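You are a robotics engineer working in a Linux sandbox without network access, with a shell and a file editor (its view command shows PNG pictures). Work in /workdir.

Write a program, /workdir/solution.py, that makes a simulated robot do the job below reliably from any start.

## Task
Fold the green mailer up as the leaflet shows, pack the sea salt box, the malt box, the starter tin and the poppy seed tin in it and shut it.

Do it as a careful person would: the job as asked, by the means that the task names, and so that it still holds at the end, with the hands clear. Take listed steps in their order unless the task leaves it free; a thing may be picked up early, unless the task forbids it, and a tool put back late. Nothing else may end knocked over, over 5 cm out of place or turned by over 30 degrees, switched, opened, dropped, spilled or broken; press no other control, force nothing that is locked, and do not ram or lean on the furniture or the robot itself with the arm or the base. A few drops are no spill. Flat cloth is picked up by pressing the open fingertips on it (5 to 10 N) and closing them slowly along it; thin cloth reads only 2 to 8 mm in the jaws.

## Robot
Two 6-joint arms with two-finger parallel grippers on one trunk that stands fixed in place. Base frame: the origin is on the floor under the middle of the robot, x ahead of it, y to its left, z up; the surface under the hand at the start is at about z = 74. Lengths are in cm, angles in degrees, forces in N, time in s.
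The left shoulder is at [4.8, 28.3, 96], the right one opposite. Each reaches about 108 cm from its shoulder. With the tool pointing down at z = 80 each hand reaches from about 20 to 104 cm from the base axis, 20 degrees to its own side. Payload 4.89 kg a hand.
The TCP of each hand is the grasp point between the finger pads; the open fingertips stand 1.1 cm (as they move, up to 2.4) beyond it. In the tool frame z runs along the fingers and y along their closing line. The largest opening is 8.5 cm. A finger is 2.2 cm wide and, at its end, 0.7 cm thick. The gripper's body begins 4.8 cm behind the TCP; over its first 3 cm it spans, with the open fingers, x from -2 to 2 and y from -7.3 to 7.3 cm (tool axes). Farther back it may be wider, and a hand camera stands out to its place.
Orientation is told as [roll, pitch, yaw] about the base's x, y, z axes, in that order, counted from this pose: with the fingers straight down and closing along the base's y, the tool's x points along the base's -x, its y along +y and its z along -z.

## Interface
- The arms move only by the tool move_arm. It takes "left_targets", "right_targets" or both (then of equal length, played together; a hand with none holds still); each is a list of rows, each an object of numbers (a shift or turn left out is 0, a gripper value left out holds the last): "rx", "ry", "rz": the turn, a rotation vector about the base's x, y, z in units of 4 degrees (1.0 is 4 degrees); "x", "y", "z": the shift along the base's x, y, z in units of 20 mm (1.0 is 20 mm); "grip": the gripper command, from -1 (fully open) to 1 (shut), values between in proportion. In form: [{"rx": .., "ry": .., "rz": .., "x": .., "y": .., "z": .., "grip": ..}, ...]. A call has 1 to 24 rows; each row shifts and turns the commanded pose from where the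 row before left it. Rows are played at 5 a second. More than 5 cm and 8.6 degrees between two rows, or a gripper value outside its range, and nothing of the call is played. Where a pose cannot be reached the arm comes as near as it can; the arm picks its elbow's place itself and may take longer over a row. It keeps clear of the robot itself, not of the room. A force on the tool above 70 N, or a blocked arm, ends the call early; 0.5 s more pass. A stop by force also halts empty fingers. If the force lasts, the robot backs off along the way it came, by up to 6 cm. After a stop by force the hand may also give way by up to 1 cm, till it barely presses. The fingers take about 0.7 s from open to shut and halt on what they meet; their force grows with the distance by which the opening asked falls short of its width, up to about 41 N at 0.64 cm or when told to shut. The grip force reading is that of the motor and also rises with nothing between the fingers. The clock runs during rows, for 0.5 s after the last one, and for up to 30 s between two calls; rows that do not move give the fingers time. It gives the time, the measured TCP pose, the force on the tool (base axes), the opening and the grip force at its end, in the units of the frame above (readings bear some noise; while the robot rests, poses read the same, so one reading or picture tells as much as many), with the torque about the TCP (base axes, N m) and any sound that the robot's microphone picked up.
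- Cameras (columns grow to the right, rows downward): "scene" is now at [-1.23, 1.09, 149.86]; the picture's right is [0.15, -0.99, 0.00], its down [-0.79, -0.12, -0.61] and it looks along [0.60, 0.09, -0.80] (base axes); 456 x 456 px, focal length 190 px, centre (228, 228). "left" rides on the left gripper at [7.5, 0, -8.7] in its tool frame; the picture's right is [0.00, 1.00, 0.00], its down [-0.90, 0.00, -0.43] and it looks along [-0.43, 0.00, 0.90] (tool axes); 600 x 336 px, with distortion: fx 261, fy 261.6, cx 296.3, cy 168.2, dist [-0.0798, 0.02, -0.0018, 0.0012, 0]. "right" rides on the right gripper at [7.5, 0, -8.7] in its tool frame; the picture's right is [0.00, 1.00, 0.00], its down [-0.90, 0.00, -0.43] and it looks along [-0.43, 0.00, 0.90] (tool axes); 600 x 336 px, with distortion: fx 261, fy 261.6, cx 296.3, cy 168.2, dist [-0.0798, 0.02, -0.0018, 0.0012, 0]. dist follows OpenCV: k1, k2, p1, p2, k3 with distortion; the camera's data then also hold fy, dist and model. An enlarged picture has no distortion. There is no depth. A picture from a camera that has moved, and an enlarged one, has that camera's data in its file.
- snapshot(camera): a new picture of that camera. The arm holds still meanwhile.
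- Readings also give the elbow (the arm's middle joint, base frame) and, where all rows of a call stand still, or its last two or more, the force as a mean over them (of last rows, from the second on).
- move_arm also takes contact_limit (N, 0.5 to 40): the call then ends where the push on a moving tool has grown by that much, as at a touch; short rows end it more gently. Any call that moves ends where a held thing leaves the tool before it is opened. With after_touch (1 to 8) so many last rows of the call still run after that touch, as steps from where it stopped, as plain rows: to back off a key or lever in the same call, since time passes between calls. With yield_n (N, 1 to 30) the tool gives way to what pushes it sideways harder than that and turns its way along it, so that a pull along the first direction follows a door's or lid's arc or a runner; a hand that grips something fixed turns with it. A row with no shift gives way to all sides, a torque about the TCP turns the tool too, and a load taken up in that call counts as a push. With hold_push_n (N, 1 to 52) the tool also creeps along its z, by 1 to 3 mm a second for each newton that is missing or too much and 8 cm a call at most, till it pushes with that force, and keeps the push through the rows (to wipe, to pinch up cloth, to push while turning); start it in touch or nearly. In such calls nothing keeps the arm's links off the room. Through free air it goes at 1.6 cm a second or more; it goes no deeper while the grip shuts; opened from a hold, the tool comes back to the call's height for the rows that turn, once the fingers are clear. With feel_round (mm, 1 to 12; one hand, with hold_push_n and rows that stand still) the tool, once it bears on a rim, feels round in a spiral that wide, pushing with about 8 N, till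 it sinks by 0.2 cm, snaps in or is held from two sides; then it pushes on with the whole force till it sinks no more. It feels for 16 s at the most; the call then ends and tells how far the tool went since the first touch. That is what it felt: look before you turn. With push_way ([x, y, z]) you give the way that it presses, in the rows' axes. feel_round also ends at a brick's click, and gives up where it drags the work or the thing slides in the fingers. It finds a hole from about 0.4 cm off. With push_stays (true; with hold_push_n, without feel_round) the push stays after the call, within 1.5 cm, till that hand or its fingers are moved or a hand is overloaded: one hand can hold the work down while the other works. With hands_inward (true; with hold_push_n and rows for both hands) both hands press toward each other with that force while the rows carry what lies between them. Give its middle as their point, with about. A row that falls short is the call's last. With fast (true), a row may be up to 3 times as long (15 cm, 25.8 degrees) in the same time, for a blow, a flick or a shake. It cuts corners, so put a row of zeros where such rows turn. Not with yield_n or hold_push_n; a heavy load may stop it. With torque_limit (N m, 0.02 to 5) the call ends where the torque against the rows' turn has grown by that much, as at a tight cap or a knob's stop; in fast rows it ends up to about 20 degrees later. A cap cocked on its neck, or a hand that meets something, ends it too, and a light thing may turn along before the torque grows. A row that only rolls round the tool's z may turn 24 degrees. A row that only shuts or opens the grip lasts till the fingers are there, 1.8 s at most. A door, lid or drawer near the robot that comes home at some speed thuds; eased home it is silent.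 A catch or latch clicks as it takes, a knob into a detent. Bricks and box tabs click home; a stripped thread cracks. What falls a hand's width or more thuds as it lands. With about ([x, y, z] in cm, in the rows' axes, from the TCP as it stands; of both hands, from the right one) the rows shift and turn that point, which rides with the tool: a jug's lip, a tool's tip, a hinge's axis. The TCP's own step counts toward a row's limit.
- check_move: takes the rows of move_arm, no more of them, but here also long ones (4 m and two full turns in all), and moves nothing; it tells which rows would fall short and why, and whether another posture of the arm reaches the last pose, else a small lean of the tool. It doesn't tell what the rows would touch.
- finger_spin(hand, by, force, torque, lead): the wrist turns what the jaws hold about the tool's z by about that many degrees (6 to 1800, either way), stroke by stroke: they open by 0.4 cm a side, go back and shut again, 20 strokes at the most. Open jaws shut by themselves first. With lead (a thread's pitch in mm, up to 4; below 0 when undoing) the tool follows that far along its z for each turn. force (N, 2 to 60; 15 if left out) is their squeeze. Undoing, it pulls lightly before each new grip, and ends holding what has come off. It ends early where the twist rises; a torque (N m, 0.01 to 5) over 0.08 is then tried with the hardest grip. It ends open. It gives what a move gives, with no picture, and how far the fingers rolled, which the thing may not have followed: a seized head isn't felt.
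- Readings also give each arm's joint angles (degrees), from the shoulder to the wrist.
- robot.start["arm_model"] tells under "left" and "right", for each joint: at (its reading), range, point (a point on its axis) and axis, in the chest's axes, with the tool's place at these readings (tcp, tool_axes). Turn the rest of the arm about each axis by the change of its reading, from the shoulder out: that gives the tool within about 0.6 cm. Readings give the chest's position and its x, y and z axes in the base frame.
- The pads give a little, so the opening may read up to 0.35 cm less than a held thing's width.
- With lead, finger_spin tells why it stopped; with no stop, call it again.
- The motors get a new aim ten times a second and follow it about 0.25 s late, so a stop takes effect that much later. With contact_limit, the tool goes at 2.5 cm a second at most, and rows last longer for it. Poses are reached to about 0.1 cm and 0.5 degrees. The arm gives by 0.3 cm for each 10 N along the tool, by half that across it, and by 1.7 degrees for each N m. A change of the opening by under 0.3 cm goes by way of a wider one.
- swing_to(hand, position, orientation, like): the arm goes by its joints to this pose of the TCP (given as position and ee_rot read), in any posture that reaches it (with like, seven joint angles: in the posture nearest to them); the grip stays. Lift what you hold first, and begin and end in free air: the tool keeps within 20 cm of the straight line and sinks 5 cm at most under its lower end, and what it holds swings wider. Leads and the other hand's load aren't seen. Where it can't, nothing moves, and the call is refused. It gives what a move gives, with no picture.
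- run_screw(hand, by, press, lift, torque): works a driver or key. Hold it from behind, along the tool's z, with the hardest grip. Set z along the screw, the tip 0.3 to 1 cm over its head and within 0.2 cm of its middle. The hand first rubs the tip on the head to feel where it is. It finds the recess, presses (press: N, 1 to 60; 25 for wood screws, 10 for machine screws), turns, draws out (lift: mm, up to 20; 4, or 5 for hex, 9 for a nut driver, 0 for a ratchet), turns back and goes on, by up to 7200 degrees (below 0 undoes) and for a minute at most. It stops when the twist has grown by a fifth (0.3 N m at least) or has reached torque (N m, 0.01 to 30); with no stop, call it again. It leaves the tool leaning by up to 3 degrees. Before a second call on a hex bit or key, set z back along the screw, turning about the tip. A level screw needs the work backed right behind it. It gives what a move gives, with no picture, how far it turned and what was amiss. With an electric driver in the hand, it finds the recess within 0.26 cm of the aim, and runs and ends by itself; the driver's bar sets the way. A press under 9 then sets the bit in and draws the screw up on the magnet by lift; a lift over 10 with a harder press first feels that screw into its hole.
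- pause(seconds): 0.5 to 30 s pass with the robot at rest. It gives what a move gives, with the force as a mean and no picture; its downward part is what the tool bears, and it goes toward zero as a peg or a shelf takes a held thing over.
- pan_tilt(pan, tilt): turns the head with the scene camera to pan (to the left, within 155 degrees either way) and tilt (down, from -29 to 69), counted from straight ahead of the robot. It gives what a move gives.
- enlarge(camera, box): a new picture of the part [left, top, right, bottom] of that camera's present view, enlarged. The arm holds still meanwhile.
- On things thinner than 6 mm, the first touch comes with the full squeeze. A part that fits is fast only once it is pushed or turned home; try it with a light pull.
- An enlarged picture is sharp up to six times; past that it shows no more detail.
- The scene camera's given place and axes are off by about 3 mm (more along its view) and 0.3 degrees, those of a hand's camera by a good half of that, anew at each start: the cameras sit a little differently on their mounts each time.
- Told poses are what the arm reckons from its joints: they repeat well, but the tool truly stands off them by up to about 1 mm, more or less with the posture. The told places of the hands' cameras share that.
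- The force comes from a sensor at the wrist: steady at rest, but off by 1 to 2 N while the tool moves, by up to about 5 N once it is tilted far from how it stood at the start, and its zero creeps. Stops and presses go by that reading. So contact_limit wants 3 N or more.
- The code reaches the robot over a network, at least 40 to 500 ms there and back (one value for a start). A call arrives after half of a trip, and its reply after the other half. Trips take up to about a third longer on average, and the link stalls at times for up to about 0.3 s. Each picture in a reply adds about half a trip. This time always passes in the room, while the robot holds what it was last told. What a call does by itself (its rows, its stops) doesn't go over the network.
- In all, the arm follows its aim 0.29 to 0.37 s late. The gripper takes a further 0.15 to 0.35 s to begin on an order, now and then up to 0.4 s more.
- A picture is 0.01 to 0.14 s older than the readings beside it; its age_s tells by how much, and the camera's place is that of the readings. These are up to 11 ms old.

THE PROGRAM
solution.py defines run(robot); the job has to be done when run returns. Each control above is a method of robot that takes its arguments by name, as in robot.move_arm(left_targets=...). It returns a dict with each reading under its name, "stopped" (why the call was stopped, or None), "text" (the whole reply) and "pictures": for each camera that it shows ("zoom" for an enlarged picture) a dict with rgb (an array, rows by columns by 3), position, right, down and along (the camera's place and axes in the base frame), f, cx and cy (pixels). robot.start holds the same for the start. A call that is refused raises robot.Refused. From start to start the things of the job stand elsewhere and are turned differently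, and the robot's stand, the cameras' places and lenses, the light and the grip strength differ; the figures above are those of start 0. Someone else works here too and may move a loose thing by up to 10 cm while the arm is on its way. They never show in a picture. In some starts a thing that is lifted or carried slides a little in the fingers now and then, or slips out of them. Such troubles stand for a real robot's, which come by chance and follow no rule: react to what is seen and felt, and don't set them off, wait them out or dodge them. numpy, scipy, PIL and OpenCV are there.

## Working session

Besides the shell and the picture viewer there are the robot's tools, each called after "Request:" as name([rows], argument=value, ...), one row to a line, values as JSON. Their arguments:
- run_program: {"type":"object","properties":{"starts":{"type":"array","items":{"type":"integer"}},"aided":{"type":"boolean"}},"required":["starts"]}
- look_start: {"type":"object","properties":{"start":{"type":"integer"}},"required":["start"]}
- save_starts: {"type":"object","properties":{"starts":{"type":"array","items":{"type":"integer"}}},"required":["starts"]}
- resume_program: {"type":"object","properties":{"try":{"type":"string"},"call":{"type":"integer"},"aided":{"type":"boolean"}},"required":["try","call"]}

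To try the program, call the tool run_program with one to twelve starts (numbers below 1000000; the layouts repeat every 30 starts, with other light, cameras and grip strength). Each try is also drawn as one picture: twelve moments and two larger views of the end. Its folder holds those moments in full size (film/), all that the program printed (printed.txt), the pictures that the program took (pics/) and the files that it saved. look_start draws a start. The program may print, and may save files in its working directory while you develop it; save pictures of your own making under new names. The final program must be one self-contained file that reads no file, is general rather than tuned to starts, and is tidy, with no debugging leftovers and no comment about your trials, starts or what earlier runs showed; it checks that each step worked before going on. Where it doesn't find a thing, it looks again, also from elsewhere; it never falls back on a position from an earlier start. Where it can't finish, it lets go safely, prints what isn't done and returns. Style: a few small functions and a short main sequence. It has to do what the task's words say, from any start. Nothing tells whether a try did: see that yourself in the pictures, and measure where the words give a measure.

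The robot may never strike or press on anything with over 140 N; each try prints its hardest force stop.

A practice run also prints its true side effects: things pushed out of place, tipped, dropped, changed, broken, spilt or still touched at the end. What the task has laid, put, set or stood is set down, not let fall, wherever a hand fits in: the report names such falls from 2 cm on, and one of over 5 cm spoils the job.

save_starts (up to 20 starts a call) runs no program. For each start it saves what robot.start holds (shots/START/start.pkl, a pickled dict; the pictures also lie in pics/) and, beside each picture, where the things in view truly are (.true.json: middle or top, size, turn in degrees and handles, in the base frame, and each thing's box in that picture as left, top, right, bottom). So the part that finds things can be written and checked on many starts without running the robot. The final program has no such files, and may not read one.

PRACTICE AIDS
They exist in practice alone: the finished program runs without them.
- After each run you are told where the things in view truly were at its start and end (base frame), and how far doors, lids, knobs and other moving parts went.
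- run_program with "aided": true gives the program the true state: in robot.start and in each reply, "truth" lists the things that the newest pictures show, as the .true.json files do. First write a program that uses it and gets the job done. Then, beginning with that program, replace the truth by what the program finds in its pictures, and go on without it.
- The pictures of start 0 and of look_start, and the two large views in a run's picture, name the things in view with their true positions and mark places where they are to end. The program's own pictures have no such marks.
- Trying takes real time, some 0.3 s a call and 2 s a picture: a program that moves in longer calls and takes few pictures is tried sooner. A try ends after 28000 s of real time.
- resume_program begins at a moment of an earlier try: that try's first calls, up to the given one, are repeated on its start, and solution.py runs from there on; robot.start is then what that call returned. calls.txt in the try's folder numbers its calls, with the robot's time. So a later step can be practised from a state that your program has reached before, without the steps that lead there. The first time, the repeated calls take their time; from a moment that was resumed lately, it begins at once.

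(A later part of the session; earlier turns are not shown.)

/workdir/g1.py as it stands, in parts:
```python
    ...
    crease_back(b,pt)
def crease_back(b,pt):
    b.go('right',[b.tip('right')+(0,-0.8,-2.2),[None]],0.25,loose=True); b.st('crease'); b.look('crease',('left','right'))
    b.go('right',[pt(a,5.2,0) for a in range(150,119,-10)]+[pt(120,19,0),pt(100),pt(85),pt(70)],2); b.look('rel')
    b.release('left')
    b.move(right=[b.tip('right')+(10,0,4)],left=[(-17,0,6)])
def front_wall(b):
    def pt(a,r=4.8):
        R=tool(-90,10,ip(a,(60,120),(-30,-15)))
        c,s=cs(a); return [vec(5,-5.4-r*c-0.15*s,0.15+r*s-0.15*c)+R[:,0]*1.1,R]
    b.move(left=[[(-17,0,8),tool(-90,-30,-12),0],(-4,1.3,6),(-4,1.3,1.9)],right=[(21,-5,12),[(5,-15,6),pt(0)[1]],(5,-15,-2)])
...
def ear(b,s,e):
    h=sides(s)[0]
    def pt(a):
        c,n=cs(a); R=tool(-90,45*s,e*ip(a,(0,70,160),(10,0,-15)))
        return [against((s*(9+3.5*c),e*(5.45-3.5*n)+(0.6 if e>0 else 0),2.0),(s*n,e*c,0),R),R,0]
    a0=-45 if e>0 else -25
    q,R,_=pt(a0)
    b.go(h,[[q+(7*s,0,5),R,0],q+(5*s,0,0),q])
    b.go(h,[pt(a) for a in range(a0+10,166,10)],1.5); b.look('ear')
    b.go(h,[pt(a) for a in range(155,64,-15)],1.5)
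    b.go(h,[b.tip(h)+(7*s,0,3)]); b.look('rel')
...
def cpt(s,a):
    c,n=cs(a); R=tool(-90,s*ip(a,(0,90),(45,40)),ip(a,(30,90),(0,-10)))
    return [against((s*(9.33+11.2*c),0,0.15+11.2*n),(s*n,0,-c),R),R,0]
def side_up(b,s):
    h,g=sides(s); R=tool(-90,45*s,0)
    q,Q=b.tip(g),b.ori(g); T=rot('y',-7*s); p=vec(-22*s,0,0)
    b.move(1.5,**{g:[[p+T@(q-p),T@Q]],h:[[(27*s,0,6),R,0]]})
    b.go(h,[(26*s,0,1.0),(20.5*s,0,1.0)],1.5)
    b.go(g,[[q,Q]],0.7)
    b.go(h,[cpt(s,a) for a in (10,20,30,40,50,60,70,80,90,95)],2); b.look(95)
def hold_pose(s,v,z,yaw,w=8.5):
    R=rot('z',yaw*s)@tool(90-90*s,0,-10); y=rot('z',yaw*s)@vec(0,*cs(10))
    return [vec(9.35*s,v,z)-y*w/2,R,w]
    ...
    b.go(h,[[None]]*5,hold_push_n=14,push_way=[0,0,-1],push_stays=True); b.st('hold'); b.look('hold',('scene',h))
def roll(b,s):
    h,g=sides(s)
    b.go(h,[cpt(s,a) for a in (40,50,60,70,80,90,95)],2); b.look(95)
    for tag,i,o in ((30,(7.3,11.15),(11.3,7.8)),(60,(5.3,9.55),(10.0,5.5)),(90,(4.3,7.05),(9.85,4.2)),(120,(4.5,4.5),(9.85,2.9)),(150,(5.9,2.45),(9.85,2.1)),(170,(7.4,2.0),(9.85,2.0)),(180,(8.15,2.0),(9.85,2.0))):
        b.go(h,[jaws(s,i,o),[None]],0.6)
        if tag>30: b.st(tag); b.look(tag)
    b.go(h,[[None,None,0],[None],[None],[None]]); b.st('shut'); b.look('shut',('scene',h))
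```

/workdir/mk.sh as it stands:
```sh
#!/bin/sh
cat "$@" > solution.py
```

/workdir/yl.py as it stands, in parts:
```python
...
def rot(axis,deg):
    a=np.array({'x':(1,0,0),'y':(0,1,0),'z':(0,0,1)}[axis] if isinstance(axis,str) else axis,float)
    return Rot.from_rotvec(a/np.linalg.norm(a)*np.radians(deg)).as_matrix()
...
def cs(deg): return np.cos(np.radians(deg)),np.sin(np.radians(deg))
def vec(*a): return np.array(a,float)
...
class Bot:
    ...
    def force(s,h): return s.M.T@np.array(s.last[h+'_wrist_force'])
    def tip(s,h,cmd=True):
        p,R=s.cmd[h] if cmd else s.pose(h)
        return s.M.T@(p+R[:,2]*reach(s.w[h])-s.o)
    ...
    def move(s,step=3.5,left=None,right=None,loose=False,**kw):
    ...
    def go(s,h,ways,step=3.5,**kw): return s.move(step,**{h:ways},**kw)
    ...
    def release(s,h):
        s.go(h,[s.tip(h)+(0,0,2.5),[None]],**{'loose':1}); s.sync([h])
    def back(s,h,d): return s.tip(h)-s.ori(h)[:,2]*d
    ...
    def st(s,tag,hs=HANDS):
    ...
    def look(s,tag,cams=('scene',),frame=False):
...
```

Request:
resume_program(try="runs/032_start13", call=115, aided=true)

```text
start 13: the program ran to its end; ended at 265 s after 28 calls; force stops 0; side effects: kit box front is still touched; kit box left inner is still touched; picture: runs/033_start13/film.png
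truly, at the start (base frame, cm): green mailer middle [73.3, -0.8, 74.1], turned -92.0 degrees; sea salt box middle [98.5, 17.3, 74.9], turned -87.0 degrees; green mailer inside top [73.7, -0.8, 74.3], turned -92.0 degrees; malt box middle [95.3, -21.2, 74.9], turned -102.0 degrees; starter tin middle [73.9, 34.3, 74.9], turned 20.0 degrees; poppy seed tin middle [79.3, -27.0, 74.9], turned -51.0 degrees; green mailer right inner wall middle [72.7, -19.9, 74.1], turned to 0.0 degrees (shut 90.0, open 0.0); green mailer right wall top middle [72.8, -16.6, 74.1], turned to 0.0 degrees (shut 90.0, open 0.0); green mailer right front ear middle [64.6, -11.9, 74.1], turned to -0.0 degrees (shut 90.0, open 0.0); green mailer right outer wall middle [72.9, -13.2, 74.1], turned to -0.0 degrees (shut 90.0, open 0.0); green mailer right back ear middle [81.2, -12.5, 74.1], turned to 0.0 degrees (shut 90.0, open 0.0); green mailer left front ear middle [65.3, 10.8, 74.1], turned to -0.0 degrees (shut 90.0, open 0.0); green mailer front wall middle [64.8, -0.6, 74.1], turned to 0.0 degrees (shut 90.0, open 0.0); green mailer left wall top middle [73.7, 14.9, 74.1], turned to 0.0 degrees (shut 90.0, open 0.0); green mailer left inner wall middle [73.8, 18.3, 74.1], turned to 0.0 degrees (shut 90.0, open 0.0); green mailer left outer wall middle [73.6, 11.6, 74.1], turned to -0.0 degrees (shut 90.0, open 0.0)
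truly, at the end (base frame, cm): green mailer middle [78.1, -12.5, 74.3], turned -78.0 degrees; green mailer inside top [78.5, -12.4, 74.4], turned -78.0 degrees; green mailer left front ear middle [71.2, -4.7, 78.1], turned to 85.8 degrees (shut 90.0, open 0.0); green mailer front wall middle [71.1, -14.0, 76.7], turned to 54.2 degrees (shut 90.0, open 0.0); green mailer left outer wall middle [75.9, -1.8, 77.0], turned to 56.6 degrees (shut 90.0, open 0.0); green mailer left inner wall middle [75.1, 1.6, 82.7], turned to 1.7 degrees (shut 90.0, open 0.0); green mailer left wall top middle [75.5, 0.0, 79.8], turned to 1.9 degrees (shut 90.0, open 0.0); green mailer left back ear middle [79.8, -2.6, 77.7], turned to 80.3 degrees (shut 90.0, open 0.0); green mailer back wall middle [84.0, -11.3, 77.3], turned to 78.7 degrees (shut 90.0, open 0.0); green mailer right front ear middle [75.0, -22.5, 77.9], turned to 89.0 degrees (shut 90.0, open 0.0); green mailer lid middle [85.7, -11.1, 85.4], turned to -0.3 degrees (shut 90.0, open 0.0); green mailer left lid wing middle [83.5, -0.8, 85.5], turned to 0.0 degrees (shut 90.0, open 0.0); green mailer right outer wall middle [80.7, -24.7, 74.2], turned to 0.7 degrees (shut 90.0, open 0.0); green mailer tuck flap middle [87.2, -10.8, 93.1], turned to 1.1 degrees (shut 90.0, open 0.0); green mailer right lid wing middle [87.8, -21.3, 85.3], turned to -0.1 degrees (shut 90.0, open 0.0); green mailer right inner wall middle [82.1, -31.2, 74.3], turned to 0.9 degrees (shut 90.0, open 0.0)
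truly, parts that move: green mailer right inner wall turns from 90 (shut) to 0 (open) degrees: 0 at the start, 0 to 1.2 on the way, 0.9 at the end; green mailer right wall top turns from 90 (shut) to 0 (open) degrees: 0 at the start, 0 to 1.2 on the way, 1.1 at the end; green mailer right front ear turns from 90 (shut) to 0 (open) degrees: -0 at the start, -0 to 89.3 on the way, 89 at the end; green mailer right outer wall turns from 90 (shut) to 0 (open) degrees: -0 at the start, -0 to 0.8 on the way, 0.7 at the end; green mailer right back ear turns from 90 (shut) to 0 (open) degrees: 0 at the start, 0 to 80.9 on the way, 80 at the end; green mailer left front ear turns from 90 (shut) to 0 (open) degrees: -0 at the start, -0 to 86.1 on the way, 85.8 at the end; green mailer front wall turns from 90 (shut) to 0 (open) degrees: 0 at the start, 0 to 89.8 on the way, 54.2 at the end; green mailer left wall top turns from 90 (shut) to 0 (open) degrees: 0 at the start, 0 to 4 on the way, 1.9 at the end
hold t=227.1 | l: [-4.95 -5.44 3.56] F[-0.7 1.0 -0.2] w0.3 | r: [8.95 -1.51 4.20] F[0.6 -2.5 4.1] w8.1
  LOOK left free: [-0.2  2.9  0.1] yaw -84.0 tilt 0  FW=55 LBE=80 LFE=86 LOW=39 RBE=80 RFE=89
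  LOOK 95: [6.4 3.2 0.3] yaw -80.0 tilt 1  BW=82 FW=55 LBE=82 LFE=86 LOW=59 LWT=2 RBE=80 RFE=89
60 t=244.2 | l: [-7.62 -0.01 7.42] F[-1.1 -0.6 -0.5] w5.6 | r: [8.95 -1.48 4.07] F[-0.3 -0.4 0.7] w8.0
  LOOK 60: [7.2 3.4 0.2] yaw -80.0 tilt 0  BW=79 FW=55 LBE=84 LFE=86 LIW=3 LOW=70 LWT=3 RBE=80 RFE=89
90 t=246.5 | l: [-7.07 -0.02 5.60] F[-1.1 -0.7 -0.2] w5.6 | r: [8.96 -1.48 4.06] F[0.1 -0.4 -0.2] w8.0
  LOOK 90: [7.3 3.4 0.2] yaw -81.0 tilt 0  BW=79 FW=54 LBE=86 LFE=86 LIW=4 LOW=75 LWT=4 RBE=80 RFE=89
120 t=249.5 | l: [-7.23 0.04 3.67] F[-0.5 -0.2 -0.1] w4.9 | r: [8.96 -1.48 4.07] F[0.1 0.1 0.1] w8.0
  LOOK 120: [7.5 3.5 0.1] yaw -82.0 tilt 0  BW=79 FW=54 LBE=86 LFE=86 LIW=3 LOW=78 LWT=4 RBE=80 RFE=89
150 t=251.6 | l: [-7.88 -0.01 2.21] F[0.1 -0.1 0.8] w3.3 | r: [8.96 -1.48 4.06] F[-0.4 -0.5 -0.1] w8.0
  LOOK 150: [12.3  4.4  0.1] yaw -78.0 tilt 0  BW=79 FW=54 LBE=81 LFE=86 LIW=3 LOW=61 LWT=3 RBE=80 RFE=89
170 t=253.5 | l: [-8.60 -0.01 1.96] F[0.1 -0.1 0.2] w1.8 | r: [8.95 -1.48 4.06] F[-0.5 0.0 0.0] w8.0
  LOOK 170: [12.8  4.6  0.2] yaw -78.0 tilt 0  BW=79 FW=54 LBE=80 LFE=86 LIW=2 LOW=58 LWT=2 RBE=80 RFE=89
180 t=255.2 | l: [-8.99 -0.01 1.96] F[0.3 0.3 0.0] w1.0 | r: [8.95 -1.48 4.06] F[-0.3 -0.2 -0.3] w8.0
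  LOOK 180: [12.8  4.6  0.1] yaw -78.0 tilt 0  BW=79 FW=54 LBE=80 LFE=86 LIW=2 LOW=56 LWT=2 RBE=80 RFE=89
shut t=257.7 | l: [-8.99 -0.02 2.00] F[0.4 -0.0 -0.3] w0.0 | r: [8.95 -1.48 4.06] F[-0.4 -0.4 -0.1] w8.0
  LOOK shut: [12.8  4.6  0.1] yaw -78.0 tilt 0  BW=79 FW=54 LBE=80 LFE=86 LIW=2 LOW=55 LWT=2 RBE=80 RFE=89
down t=261.1 | l: [-8.98 -0.01 1.02] F[-0.1 -0.1 0.3] w0.0 | r: [8.95 -1.48 4.06] F[-0.3 -0.1 0.4] w8.0
  LOOK down: [12.9  4.6  0.2] yaw -78.0 tilt 0  BW=79 FW=54 LBE=80 LFE=86 LIW=2 LOW=53 LWT=2 RBE=80 RFE=89
open t=264.2 | l: [-8.99 -0.03 1.93] F[-0.2 -0.1 -0.3] w3.0 | r: [8.95 -1.48 4.06] F[-0.9 -0.9 0.0] w8.0
  LOOK open: [12.9  4.5  0.3] yaw -78.0 tilt 1  BW=79 FW=54 LBE=80 LFE=86 LIW=2 LOW=57 LWT=2 RBE=80 RFE=89
```

```bash
cd /workdir
cat runs/024_start13/printed.txt | cut -c1-200; tail -25 runs/024_start13/solution.py
```

```text
  LOOK start: [65.8, 1.4, 74.1] yaw -92.0 tilt 0  BW=141 LBE=-9 RBE=-9 RLW=10
0 t=91.7 | l: [-16.25 0.91 0.83] F[-0.8 -2.1 18.1] w6.7 | r: [1.30 2.34 2.76] F[1.3 1.1 13.2] w0.0
  LOOK 0: [0.  0.  0.1] yaw -92.0 tilt 0  BW=145 LBE=-18 RBE=-18 RLW=10
1 t=94.3 | l: [-16.25 0.91 0.84] F[-0.7 -2.0 18.0] w6.7 | r: [1.29 2.23 2.59] F[1.1 1.5 15.5] w0.0
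  LOOK 1: [0.  0.  0.1] yaw -92.0 tilt 0  BW=147 LBE=-24 RBE=-24 RLW=10
2 t=96.9 | l: [-16.25 0.91 0.84] F[-0.8 -2.2 18.0] w6.7 | r: [1.28 2.15 2.43] F[0.9 1.1 19.7] w0.0
  LOOK 2: [0.  0.  0.1] yaw -92.0 tilt 0  BW=150 LBE=-31 RBE=-31 RLW=10
3 t=99.5 | l: [-16.25 0.91 0.84] F[-0.8 -1.9 17.8] w6.7 | r: [1.28 2.04 2.27] F[1.1 0.1 21.6] w0.0 ERR[0.02 -0.07 0.48]
  LOOK 3: [0.  0.  0.1] yaw -92.0 tilt 0  BW=153 LBE=-43 RBE=-43 RLW=10
4 t=102.1 | l: [-16.25 0.91 0.84] F[-0.6 -2.0 17.7] w6.7 | r: [1.27 1.87 1.88] F[1.2 -0.4 19.5] w0.0 ERR[0.01 -0.14 0.39]
  LOOK 4: [0.  0.  0.1] yaw -92.0 tilt 0  BW=160 LBE=-69 RBE=-69 RLW=10
5 t=104.7 | l: [-16.25 0.91 0.84] F[-0.8 -1.8 17.4] w6.7 | r: [1.29 1.79 1.60] F[2.5 -2.0 20.6] w0.0 ERR[0.02 -0.12 0.41]
  LOOK 5: [0.  0.  0.1] yaw -92.0 tilt 0  BW=162 LBE=-76 RBE=-76 RLW=10
  LOOK rel: [0.  0.  0.2] yaw -92.0 tilt 0  BW=98 LBE=-40 RBE=-40 RLW=10
        seen={}
        for c in cams:
            if c=='scene':
                if not hasattr(s,'sc'): s.sc=(s.r.start.get('pictures') or {}).get('scene') or s.r.snapshot(camera='scene')['pictures']['scene']
                P=s.sc
                d=(s.o+s.M@[0,2,5] if s.things else vec(78,0,76))-P['position']; z=d@P['along']; x=P['cx']+P['f']*(d@P['right'])/z; y=P['cy']+P['f']*(d@P['down'])/z; w=P['f']*24/z
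                r=s.r.enlarge(camera='scene',box=[int(x-w),int(y-w),int(x+w),int(y+w)])
            else: r=s.r.snapshot(camera=c)
            seen.update({t['name'].replace('green mailer ',''):t for t in r.get('truth',[])})
        s.things.update(seen)
        ab=lambda n:''.join(w[0] for w in n.split()).upper() if n not in('lid',) else 'LID'
        m=s.things['green mailer']
        print(f"  LOOK {tag}: {m['centre'] if frame else np.round(s.M.T@(np.array(m['centre'])-s.o),1)} yaw {m['yaw']} tilt {m['tilt']} ",' '.join(f"{ab(n)}={t['now']:.0f}" for n,t in sorted(seen.items()) if 'now' in t and abs(t['now'])>1.5))
        if frame: s.M=rot('z',m['yaw']); s.o=vec(*m['centre'][:2],TABLE)
def run(robot):
    b=Bot(robot); b.look('start',('left','right'),frame=True)
    b.w={'left':6.5,'right':0}
    for i in range(6):
        d=vec(0,-0.1,-0.3)
        b.go('right',[b.tip('right')+d,[None]],0.15); b.st(i); b.look(i,('left','right'))
        if np.linalg.norm(b.force('right'))>42: break
    R=b.ori('right')
    def pt(a,r=5.2):
        c,s=cs(a); return against((0,5.4+r*c,0.15+r*s),(0,s,-c),R)
    b.go('right',[pt(a) for a in range(150,109,-10)]+[[pt(100,8),tool(180,35,26)],pt(60,10)],2); b.look('rel',('left','right'))
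```

```bash
cd /workdir && python3 - <<'E'
s=open('g1.py').read()
a=s.index('def crease_back'); e=s.index("    b.go('right',[pt(a,5.2,0) for a in range(150,119")
new='''def crease_back(b,pt):
    b.go('right',[b.tip('right')+(0,-0.5,-1.3)],0.25,loose=True)
    for k in range(12):
        _,v,z=b.tip('right',False); a=np.degrees(np.arctan2(z-0.15,v-5.3)+np.arcsin(0.46/np.hypot(z-0.15,v-5.3)))
        print(f'{a:.1f}:{np.linalg.norm(b.force("right")):.0f}N',end=' ')
        if a>158: break
        b.go('right',[b.tip('right')+(0,-0.1,-0.28),[None]],0.15,loose=True)
    b.st('crease'); b.look('crease',('left','right'))
'''
s=s[:a]+new+s[e:]
s=s.replace("a0=-45 if e>0 else -25","a0=-70 if e>0 else -25")
s=s.replace("+(0.6 if e>0 else 0),2.0)","+(0.3 if e>0 else 0),2.0)")
a=s.index('def hold_pose'); e=s.index('def roll')
s=s[:a]+s[e:]
s=s.replace("    b.go(h,[cpt(s,a) for a in (40,50,60,70,80,90,95)],2); b.look(95)\n","")
open('g1.py','w').write(s)
E
cat > main.py <<'E'
def run(robot):
    b=Bot(robot); b.o=vec(67.2,0.3,74); b.M=rot('z',-87); b.w['left']=6.5; b.w['right']=0; b.things={'x':1}
    crease_back(b,bpt); b.look('mid',frame=True); front_wall(b); ear(b,-1,1); ear(b,-1,-1); side_up(b,-1); roll(b,-1)
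    b.go('left',[b.tip('left')-(0,0,0.9),[None],[None]],0.15,loose=True); b.st('down'); b.look('down')
    b.go('left',[b.tip('left')+(0,0,0.9),[None,None,3],[None],[None],[None]],loose=True); b.st('open'); b.look('open')
E
sh mk.sh yl.py g1.py main.py; grep -n "def front_wall" -A12 g1.py
```

```text
32:def front_wall(b):
33-    def pt(a,r=4.8):
34-        R=tool(-90,10,ip(a,(60,120),(-30,-15)))
35-        c,s=cs(a); return [vec(5,-5.4-r*c-0.15*s,0.15+r*s-0.15*c)+R[:,0]*1.1,R]
36-    b.move(left=[[(-17,0,8),tool(-90,-30,-12),0],(-4,1.3,6),(-4,1.3,1.9)],right=[(21,-5,12),[(5,-15,6),pt(0)[1]],(5,-15,-2)])
37-    b.press('left',16)
38-    b.go('right',[pt(-20,5)]+[pt(a) for a in range(-10,116,10)]+[pt(115)],1.5); b.look(115)
39-    b.go('right',[pt(a) for a in range(105,44,-10)],1.5)
40-    b.go('right',[b.tip('right')+(0,-2,4),(9,-8,12)])
41-    pinch_front(b,1); b.release('left')
42-    b.go('left',[b.back('left',12),(-22,0,12)])
43-    b.go('right',[b.tip('right')+(0,6,0)],1); b.look('shift',frame=True)
44-def pinch_front(b,s):
```

Request:
resume_program(try="runs/027_start13", call=48, aided=true)

```text
start 13: the program ran to its end; ended at 198 s after 64 calls; force stops 0; side effects: none; picture: runs/034_start13/film.png
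truly, at the start (base frame, cm): green mailer middle [73.3, -0.8, 74.1], turned -92.0 degrees; sea salt box middle [98.5, 17.3, 74.9], turned -87.0 degrees; green mailer inside top [73.7, -0.8, 74.3], turned -92.0 degrees; malt box middle [95.3, -21.2, 74.9], turned -102.0 degrees; starter tin middle [73.9, 34.3, 74.9], turned 20.0 degrees; poppy seed tin middle [79.3, -27.0, 74.9], turned -51.0 degrees; green mailer right inner wall middle [72.7, -19.9, 74.1], turned to 0.0 degrees (shut 90.0, open 0.0); green mailer right wall top middle [72.8, -16.6, 74.1], turned to 0.0 degrees (shut 90.0, open 0.0); green mailer right front ear middle [64.6, -11.9, 74.1], turned to -0.0 degrees (shut 90.0, open 0.0); green mailer right outer wall middle [72.9, -13.2, 74.1], turned to -0.0 degrees (shut 90.0, open 0.0); green mailer right back ear middle [81.2, -12.5, 74.1], turned to 0.0 degrees (shut 90.0, open 0.0); green mailer left front ear middle [65.3, 10.8, 74.1], turned to -0.0 degrees (shut 90.0, open 0.0); green mailer front wall middle [64.8, -0.6, 74.1], turned to 0.0 degrees (shut 90.0, open 0.0); green mailer left wall top middle [73.7, 14.9, 74.1], turned to 0.0 degrees (shut 90.0, open 0.0); green mailer left inner wall middle [73.8, 18.3, 74.1], turned to 0.0 degrees (shut 90.0, open 0.0); green mailer left outer wall middle [73.6, 11.6, 74.1], turned to -0.0 degrees (shut 90.0, open 0.0)
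truly, at the end (base frame, cm): green mailer middle [70.4, -9.2, 74.1], turned -56.0 degrees; green mailer inside top [70.7, -9.0, 74.3], turned -56.0 degrees; green mailer left back ear middle [69.9, 3.8, 76.9], turned to -30.7 degrees (shut 90.0, open 0.0); green mailer back wall middle [75.1, -6.0, 77.2], turned to 83.9 degrees (shut 90.0, open 0.0); green mailer lid middle [75.0, -6.1, 85.4], turned to 11.2 degrees (shut 90.0, open 0.0); green mailer left lid wing middle [69.1, 2.6, 85.5], turned to 1.5 degrees (shut 90.0, open 0.0); green mailer left outer wall middle [63.5, 1.1, 74.2], turned to 0.1 degrees (shut 90.0, open 0.0); green mailer front wall middle [63.4, -13.9, 74.2], turned to 0.0 degrees (shut 90.0, open 0.0); green mailer left front ear middle [57.1, -4.4, 74.2], turned to 1.2 degrees (shut 90.0, open 0.0); green mailer left wall top middle [61.6, 3.9, 74.2], turned to -0.5 degrees (shut 90.0, open 0.0); green mailer left inner wall middle [59.7, 6.6, 74.2], turned to 0.5 degrees (shut 90.0, open 0.0); green mailer tuck flap middle [74.4, -6.5, 93.3], turned to 0.8 degrees (shut 90.0, open 0.0); green mailer right back ear middle [82.4, -14.2, 76.9], turned to -36.6 degrees (shut 90.0, open 0.0); green mailer right outer wall middle [77.4, -19.4, 74.2], turned to 0.0 degrees (shut 90.0, open 0.0); green mailer right front ear middle [69.9, -23.3, 74.2], turned to 0.0 degrees (shut 90.0, open 0.0); green mailer right wall top middle [79.3, -22.3, 74.2], turned to -0.1 degrees (shut 90.0, open 0.0)
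truly, parts that move: green mailer right inner wall turns from 90 (shut) to 0 (open) degrees: 0 at the start, 0 to 0.1 on the way, 0.1 at the end; green mailer right wall top turns from 90 (shut) to 0 (open) degrees: 0 at the start, -0.1 to 0 on the way, -0.1 at the end; green mailer right front ear turns from 90 (shut) to 0 (open) degrees: -0 at the start, -0 to -0 on the way, 0 at the end; green mailer right outer wall turns from 90 (shut) to 0 (open) degrees: -0 at the start, -0 to 0.1 on the way, 0 at the end; green mailer right back ear turns from 90 (shut) to 0 (open) degrees: 0 at the start, -74.6 to 0 on the way, -36.6 at the end; green mailer left front ear turns from 90 (shut) to 0 (open) degrees: -0 at the start, -0 to 1.2 on the way, 1.2 at the end; green mailer front wall turns from 90 (shut) to 0 (open) degrees: 0 at the start, 0 to 1.1 on the way, 0 at the end; green mailer left wall top turns from 90 (shut) to 0 (open) degrees: 0 at the start, -0.6 to 0 on the way, -0.5 at the end
5:17N 151.0:17N 153.1:20N 156.9:20N 163.4:18N crease t=95.2 | l: [-17.14 1.09 0.78] F[0.5 -1.1 17.2] w6.7 | r: [0.04 0.76 1.98] F[0.6 -1.8 17.7] w0.0 ERR[0.03 0.11 0.66]
  LOOK crease: [-0.  -0.2  0.1] yaw -88.0 tilt 0  BW=162 LBE=-75 RBE=-75
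  LOOK rel: [-0.  -0.2  0.2] yaw -88.0 tilt 0  LBE=-37 RBE=-37
  LOOK mid: [67.0, 0.3, 74.2] yaw -88.0 tilt 0  BW=96 LBE=-37
  LOOK 115: [1.9 5.3 0.2] yaw -103.0 tilt 0  BW=97 LBE=-30
pinch t=130.8 | l: [-3.94 1.41 0.65] F[0.4 -3.1 16.7] w0.0 | r: [4.94 -5.43 3.64] F[0.5 -1.0 -1.2] w0.0
  LOOK shift: [72.4, -1.4, 74.1] yaw -103.0 tilt 0  BW=93 LID=12 RBE=-37
  LOOK ear: [ 5.3 -2.3  0.1] yaw -82.0 tilt 0  BW=86 LBE=-30 LID=11
  LOOK rel: [ 5.3 -2.3  0.1] yaw -82.0 tilt 0  BW=86 LBE=-29 LID=11
  LOOK ear: [ 6.6 -2.3  0.2] yaw -78.0 tilt 0  BW=83 LBE=-29 LLW=2 LID=10
  LOOK rel: [ 6.6 -2.3  0.1] yaw -78.0 tilt 0  BW=83 LBE=-31 LID=10
  LOOK 95: [ 6.6 -2.3  0.1] yaw -78.0 tilt 0  BW=83 LBE=-31 LID=10
60 t=177.4 | l: [-7.54 -0.09 7.53] F[-0.4 -0.4 -0.4] w5.6 | r: [4.23 -3.80 3.62] F[0.5 -0.7 -1.3] w0.0
  LOOK 60: [ 6.8 -2.3  0.1] yaw -76.0 tilt 0  BW=83 LBE=-31 LLW=2 LID=10
90 t=179.9 | l: [-7.00 -0.08 5.64] F[-0.6 0.1 -0.3] w5.6 | r: [4.23 -3.80 3.63] F[0.4 -1.7 -0.5] w0.0
  LOOK 90: [ 7.3 -1.6  0.1] yaw -69.0 tilt 0  BW=83 LBE=-31 LLW=2 LID=11
120 t=182.8 | l: [-7.10 -0.08 3.73] F[0.0 -0.5 0.0] w4.9 | r: [4.22 -3.79 3.62] F[0.7 -1.0 -1.2] w0.0
  LOOK 120: [ 7.8 -1.1  0.1] yaw -63.0 tilt 0  BW=83 LBE=-31 LID=11
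150 t=184.9 | l: [-7.80 -0.03 2.29] F[-0.5 0.1 0.7] w3.3 | r: [4.22 -3.80 3.63] F[1.3 -1.1 -1.0] w0.0
  LOOK 150: [ 8.  -0.2  0.1] yaw -56.0 tilt 0  BW=84 LBE=-31 LLW=2 LID=11
170 t=186.8 | l: [-8.51 -0.05 2.05] F[0.1 0.1 -0.1] w1.8 | r: [4.22 -3.79 3.62] F[0.4 -1.0 -1.1] w0.0
  LOOK 170: [ 8.  -0.2  0.1] yaw -56.0 tilt 0  BW=84 LBE=-31 LID=11
180 t=188.7 | l: [-8.92 -0.06 2.01] F[0.1 0.0 -0.3] w0.9 | r: [4.22 -3.80 3.62] F[0.1 -1.2 -1.0] w0.0
  LOOK 180: [ 8.  -0.2  0.1] yaw -56.0 tilt 0  BW=84 LBE=-31 LID=11
shut t=191.1 | l: [-8.91 -0.06 2.06] F[0.2 0.0 -0.2] w0.0 | r: [4.22 -3.80 3.62] F[0.3 -0.9 -1.1] w0.0
  LOOK shut: [ 8.  -0.2  0.1] yaw -56.0 tilt 0  BW=84 LBE=-31 LID=11
down t=194.5 | l: [-8.90 -0.06 1.16] F[0.1 0.3 0.2] w0.0 | r: [4.22 -3.80 3.62] F[0.6 -1.2 -0.8] w0.0
  LOOK down: [ 8.  -0.2  0.1] yaw -56.0 tilt 0  BW=84 LBE=-31 LID=11
open t=197.6 | l: [-8.89 -0.04 1.98] F[0.2 0.5 0.0] w3.0 | r: [4.22 -3.79 3.62] F[0.4 -0.9 -1.4] w0.0
  LOOK open: [ 8.  -0.2  0.1] yaw -56.0 tilt 0  BW=84 LBE=-31 LID=11
```

```bash
cd /workdir
python3 - <<'E'
s=open('g1.py').read()
s=s.replace("""    b.release('left')
    b.move(right=[b.tip('right')+(10,0,4)],left=[(-17,0,6)])
""","""    b.go('right',[b.tip('right')+(14,0,0)])
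""")
a=s.index("        c,s=cs(a); return [vec(5,-5.4-r*c"); e=s.index("    b.go('right',[pt(-20,5)]")
s=s[:a]+"""        c,s=cs(a); return [vec(-6,-5.4-r*c-0.15*s,0.15+r*s-0.15*c)+R[:,0]*1.1,R]
    b.go('right',[(21,-5,12),[(-6,-15,6),pt(0)[1]],(-6,-15,-2)])
"""+s[e:]
s=s.replace("b.go('right',[b.tip('right')+(0,-2,4),(9,-8,12)])","b.go('right',[b.tip('right')+(0,-2,4),(6,-8,12)])")
s=s.replace("b.go('left',[b.back('left',12),(-22,0,12)])","b.go('left',[b.back('left',8)])")
open('g1.py','w').write(s)
s=open('yl.py').read()
s=s.replace("        if frame: s.M=rot","        if not frame and np.linalg.norm((np.array(m['centre'])-s.o)[:2])>1.5: raise SystemExit\n        if frame: s.M=rot")
open('yl.py','w').write(s)
E
grep -n "" runs/034_start13/calls.txt | sed -n '49,66p' | tr '\n' ';'
```

```text
49:49 87.7 s move_arm;50:50 89.2 s move_arm;51:51 90.7 s move_arm;52:52 92.2 s move_arm;53:53 93.7 s move_arm;54:54 95.2 s move_arm;55:55 95.5 s snapshot;56:56 96.0 s snapshot;57:57 101.7 s move_arm;58:58 102.0 s snapshot;59:59 102.4 s enlarge;60:60 103.8 s move_arm;61:61 105.6 s move_arm;62:62 105.9 s enlarge;63:63 110.9 s move_arm;64:64 113.0 s move_arm;65:65 114.9 s move_arm;66:66 119.2 s move_arm;
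```

```bash
cd /workdir && cat > main.py <<'E'
def run(robot):
    b=Bot(robot); b.o=vec(67.0,0.3,74); b.M=rot('z',-88); b.w['left']=6.5; b.w['right']=0; b.things={'x':1}
    b.go('right',[b.tip('right')+(14,0,0)])
    front_wall(b); ear(b,-1,1); ear(b,-1,-1); side_up(b,-1); roll(b,-1)
    b.go('left',[b.tip('left')-(0,0,0.9),[None],[None]],0.15,loose=True); b.st('down'); b.look('down')
    b.go('left',[b.tip('left')+(0,0,0.9),[None,None,3],[None],[None],[None]],loose=True); b.st('open'); b.look('open')
E
sh mk.sh yl.py g1.py main.py
```

```text
(no output)
```

Request:
resume_program(try="runs/034_start13", call=59, aided=true)

```text
start 13: the program ran to its end; ended at 115 s after 5 calls; force stops 0; side effects: kit box front is still touched; kit box left inner is still touched; picture: runs/035_start13/film.png
truly, at the start (base frame, cm): green mailer middle [73.3, -0.8, 74.1], turned -92.0 degrees; sea salt box middle [98.5, 17.3, 74.9], turned -87.0 degrees; green mailer inside top [73.7, -0.8, 74.3], turned -92.0 degrees; malt box middle [95.3, -21.2, 74.9], turned -102.0 degrees; starter tin middle [73.9, 34.3, 74.9], turned 20.0 degrees; poppy seed tin middle [79.3, -27.0, 74.9], turned -51.0 degrees; green mailer right inner wall middle [72.7, -19.9, 74.1], turned to 0.0 degrees (shut 90.0, open 0.0); green mailer right wall top middle [72.8, -16.6, 74.1], turned to 0.0 degrees (shut 90.0, open 0.0); green mailer right front ear middle [64.6, -11.9, 74.1], turned to -0.0 degrees (shut 90.0, open 0.0); green mailer right outer wall middle [72.9, -13.2, 74.1], turned to -0.0 degrees (shut 90.0, open 0.0); green mailer right back ear middle [81.2, -12.5, 74.1], turned to 0.0 degrees (shut 90.0, open 0.0); green mailer left front ear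 middle [65.3, 10.8, 74.1], turned to -0.0 degrees (shut 90.0, open 0.0); green mailer front wall middle [64.8, -0.6, 74.1], turned to 0.0 degrees (shut 90.0, open 0.0); green mailer left wall top middle [73.7, 14.9, 74.1], turned to 0.0 degrees (shut 90.0, open 0.0); green mailer left inner wall middle [73.8, 18.3, 74.1], turned to 0.0 degrees (shut 90.0, open 0.0); green mailer left outer wall middle [73.6, 11.6, 74.1], turned to -0.0 degrees (shut 90.0, open 0.0)
truly, at the end (base frame, cm): green mailer middle [71.9, 1.0, 78.9], turned -74.0 degrees; green mailer inside top [72.3, 1.1, 79.0], turned -74.0 degrees; malt box middle [95.3, -21.2, 74.9], turned -102.0 degrees; starter tin middle [73.9, 34.3, 74.9], turned 20.0 degrees; poppy seed tin middle [79.3, -27.0, 74.9], turned -51.0 degrees; green mailer left inner wall middle [67.0, 18.6, 74.1], turned to 8.3 degrees (shut 90.0, open 0.0); green mailer left wall top middle [67.9, 15.4, 74.2], turned to 4.1 degrees (shut 90.0, open 0.0); green mailer left front ear middle [62.3, 10.3, 77.2], turned to -5.6 degrees (shut 90.0, open 0.0); green mailer left outer wall middle [68.8, 12.2, 74.9], turned to 8.9 degrees (shut 90.0, open 0.0); green mailer front wall middle [65.3, 0.2, 81.5], turned to 66.6 degrees (shut 90.0, open 0.0); green mailer left back ear middle [75.4, 13.6, 77.7], turned to -36.7 degrees (shut 90.0, open 0.0); green mailer left lid wing middle [73.1, 15.6, 85.7], turned to -0.3 degrees (shut 90.0, open 0.0); green mailer back wall middle [76.8, 3.5, 81.7], turned to 91.5 degrees (shut 90.0, open 0.0); green mailer lid middle [75.7, 6.2, 89.5], turned to 1.2 degrees (shut 90.0, open 0.0); green mailer right front ear middle [68.2, -10.1, 85.5], turned to 0.0 degrees (shut 90.0, open 0.0);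 green mailer right outer wall middle [75.0, -10.2, 83.4], turned to 0.1 degrees (shut 90.0, open 0.0)
truly, parts that move: green mailer right inner wall turns from 90 (shut) to 0 (open) degrees: 0 at the start, 0 to 0 on the way, 0 at the end; green mailer right wall top turns from 90 (shut) to 0 (open) degrees: 0 at the start, 0 to 0 on the way, 0 at the end; green mailer right front ear turns from 90 (shut) to 0 (open) degrees: -0 at the start, -0 to -0 on the way, 0 at the end; green mailer right outer wall turns from 90 (shut) to 0 (open) degrees: -0 at the start, -0 to 0.1 on the way, 0.1 at the end; green mailer right back ear turns from 90 (shut) to 0 (open) degrees: 0 at the start, -74.6 to 0 on the way, -36.7 at the end; green mailer left front ear turns from 90 (shut) to 0 (open) degrees: -0 at the start, -5.6 to 0.1 on the way, -5.6 at the end; green mailer front wall turns from 90 (shut) to 0 (open) degrees: 0 at the start, 0 to 66.6 on the way, 66.6 at the end; green mailer left wall top turns from 90 (shut) to 0 (open) degrees: 0 at the start, -0.6 to 4.1 on the way, 4.1 at the end
  LOOK 115: [-0.5  4.9  4.9] yaw -74.0 tilt 21  BW=92 FW=67 LBE=-37 LFE=-6 LIW=8 LOW=9 LWT=4
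```

```bash
cd /workdir; ls
```

```text
clr.py
dev.py
e1.py
e2.py
e3.py
e4.py
e5.py
e6.py
f1.py
f2.py
f3.py
f4.py
f5.py
g1.py
kin.py
lib.py
main.py
mk.sh
montage.py
ov.py
pics
rect.py
runs
shots
solution.py
start0
t.py
v
xl.py
yl.py
```

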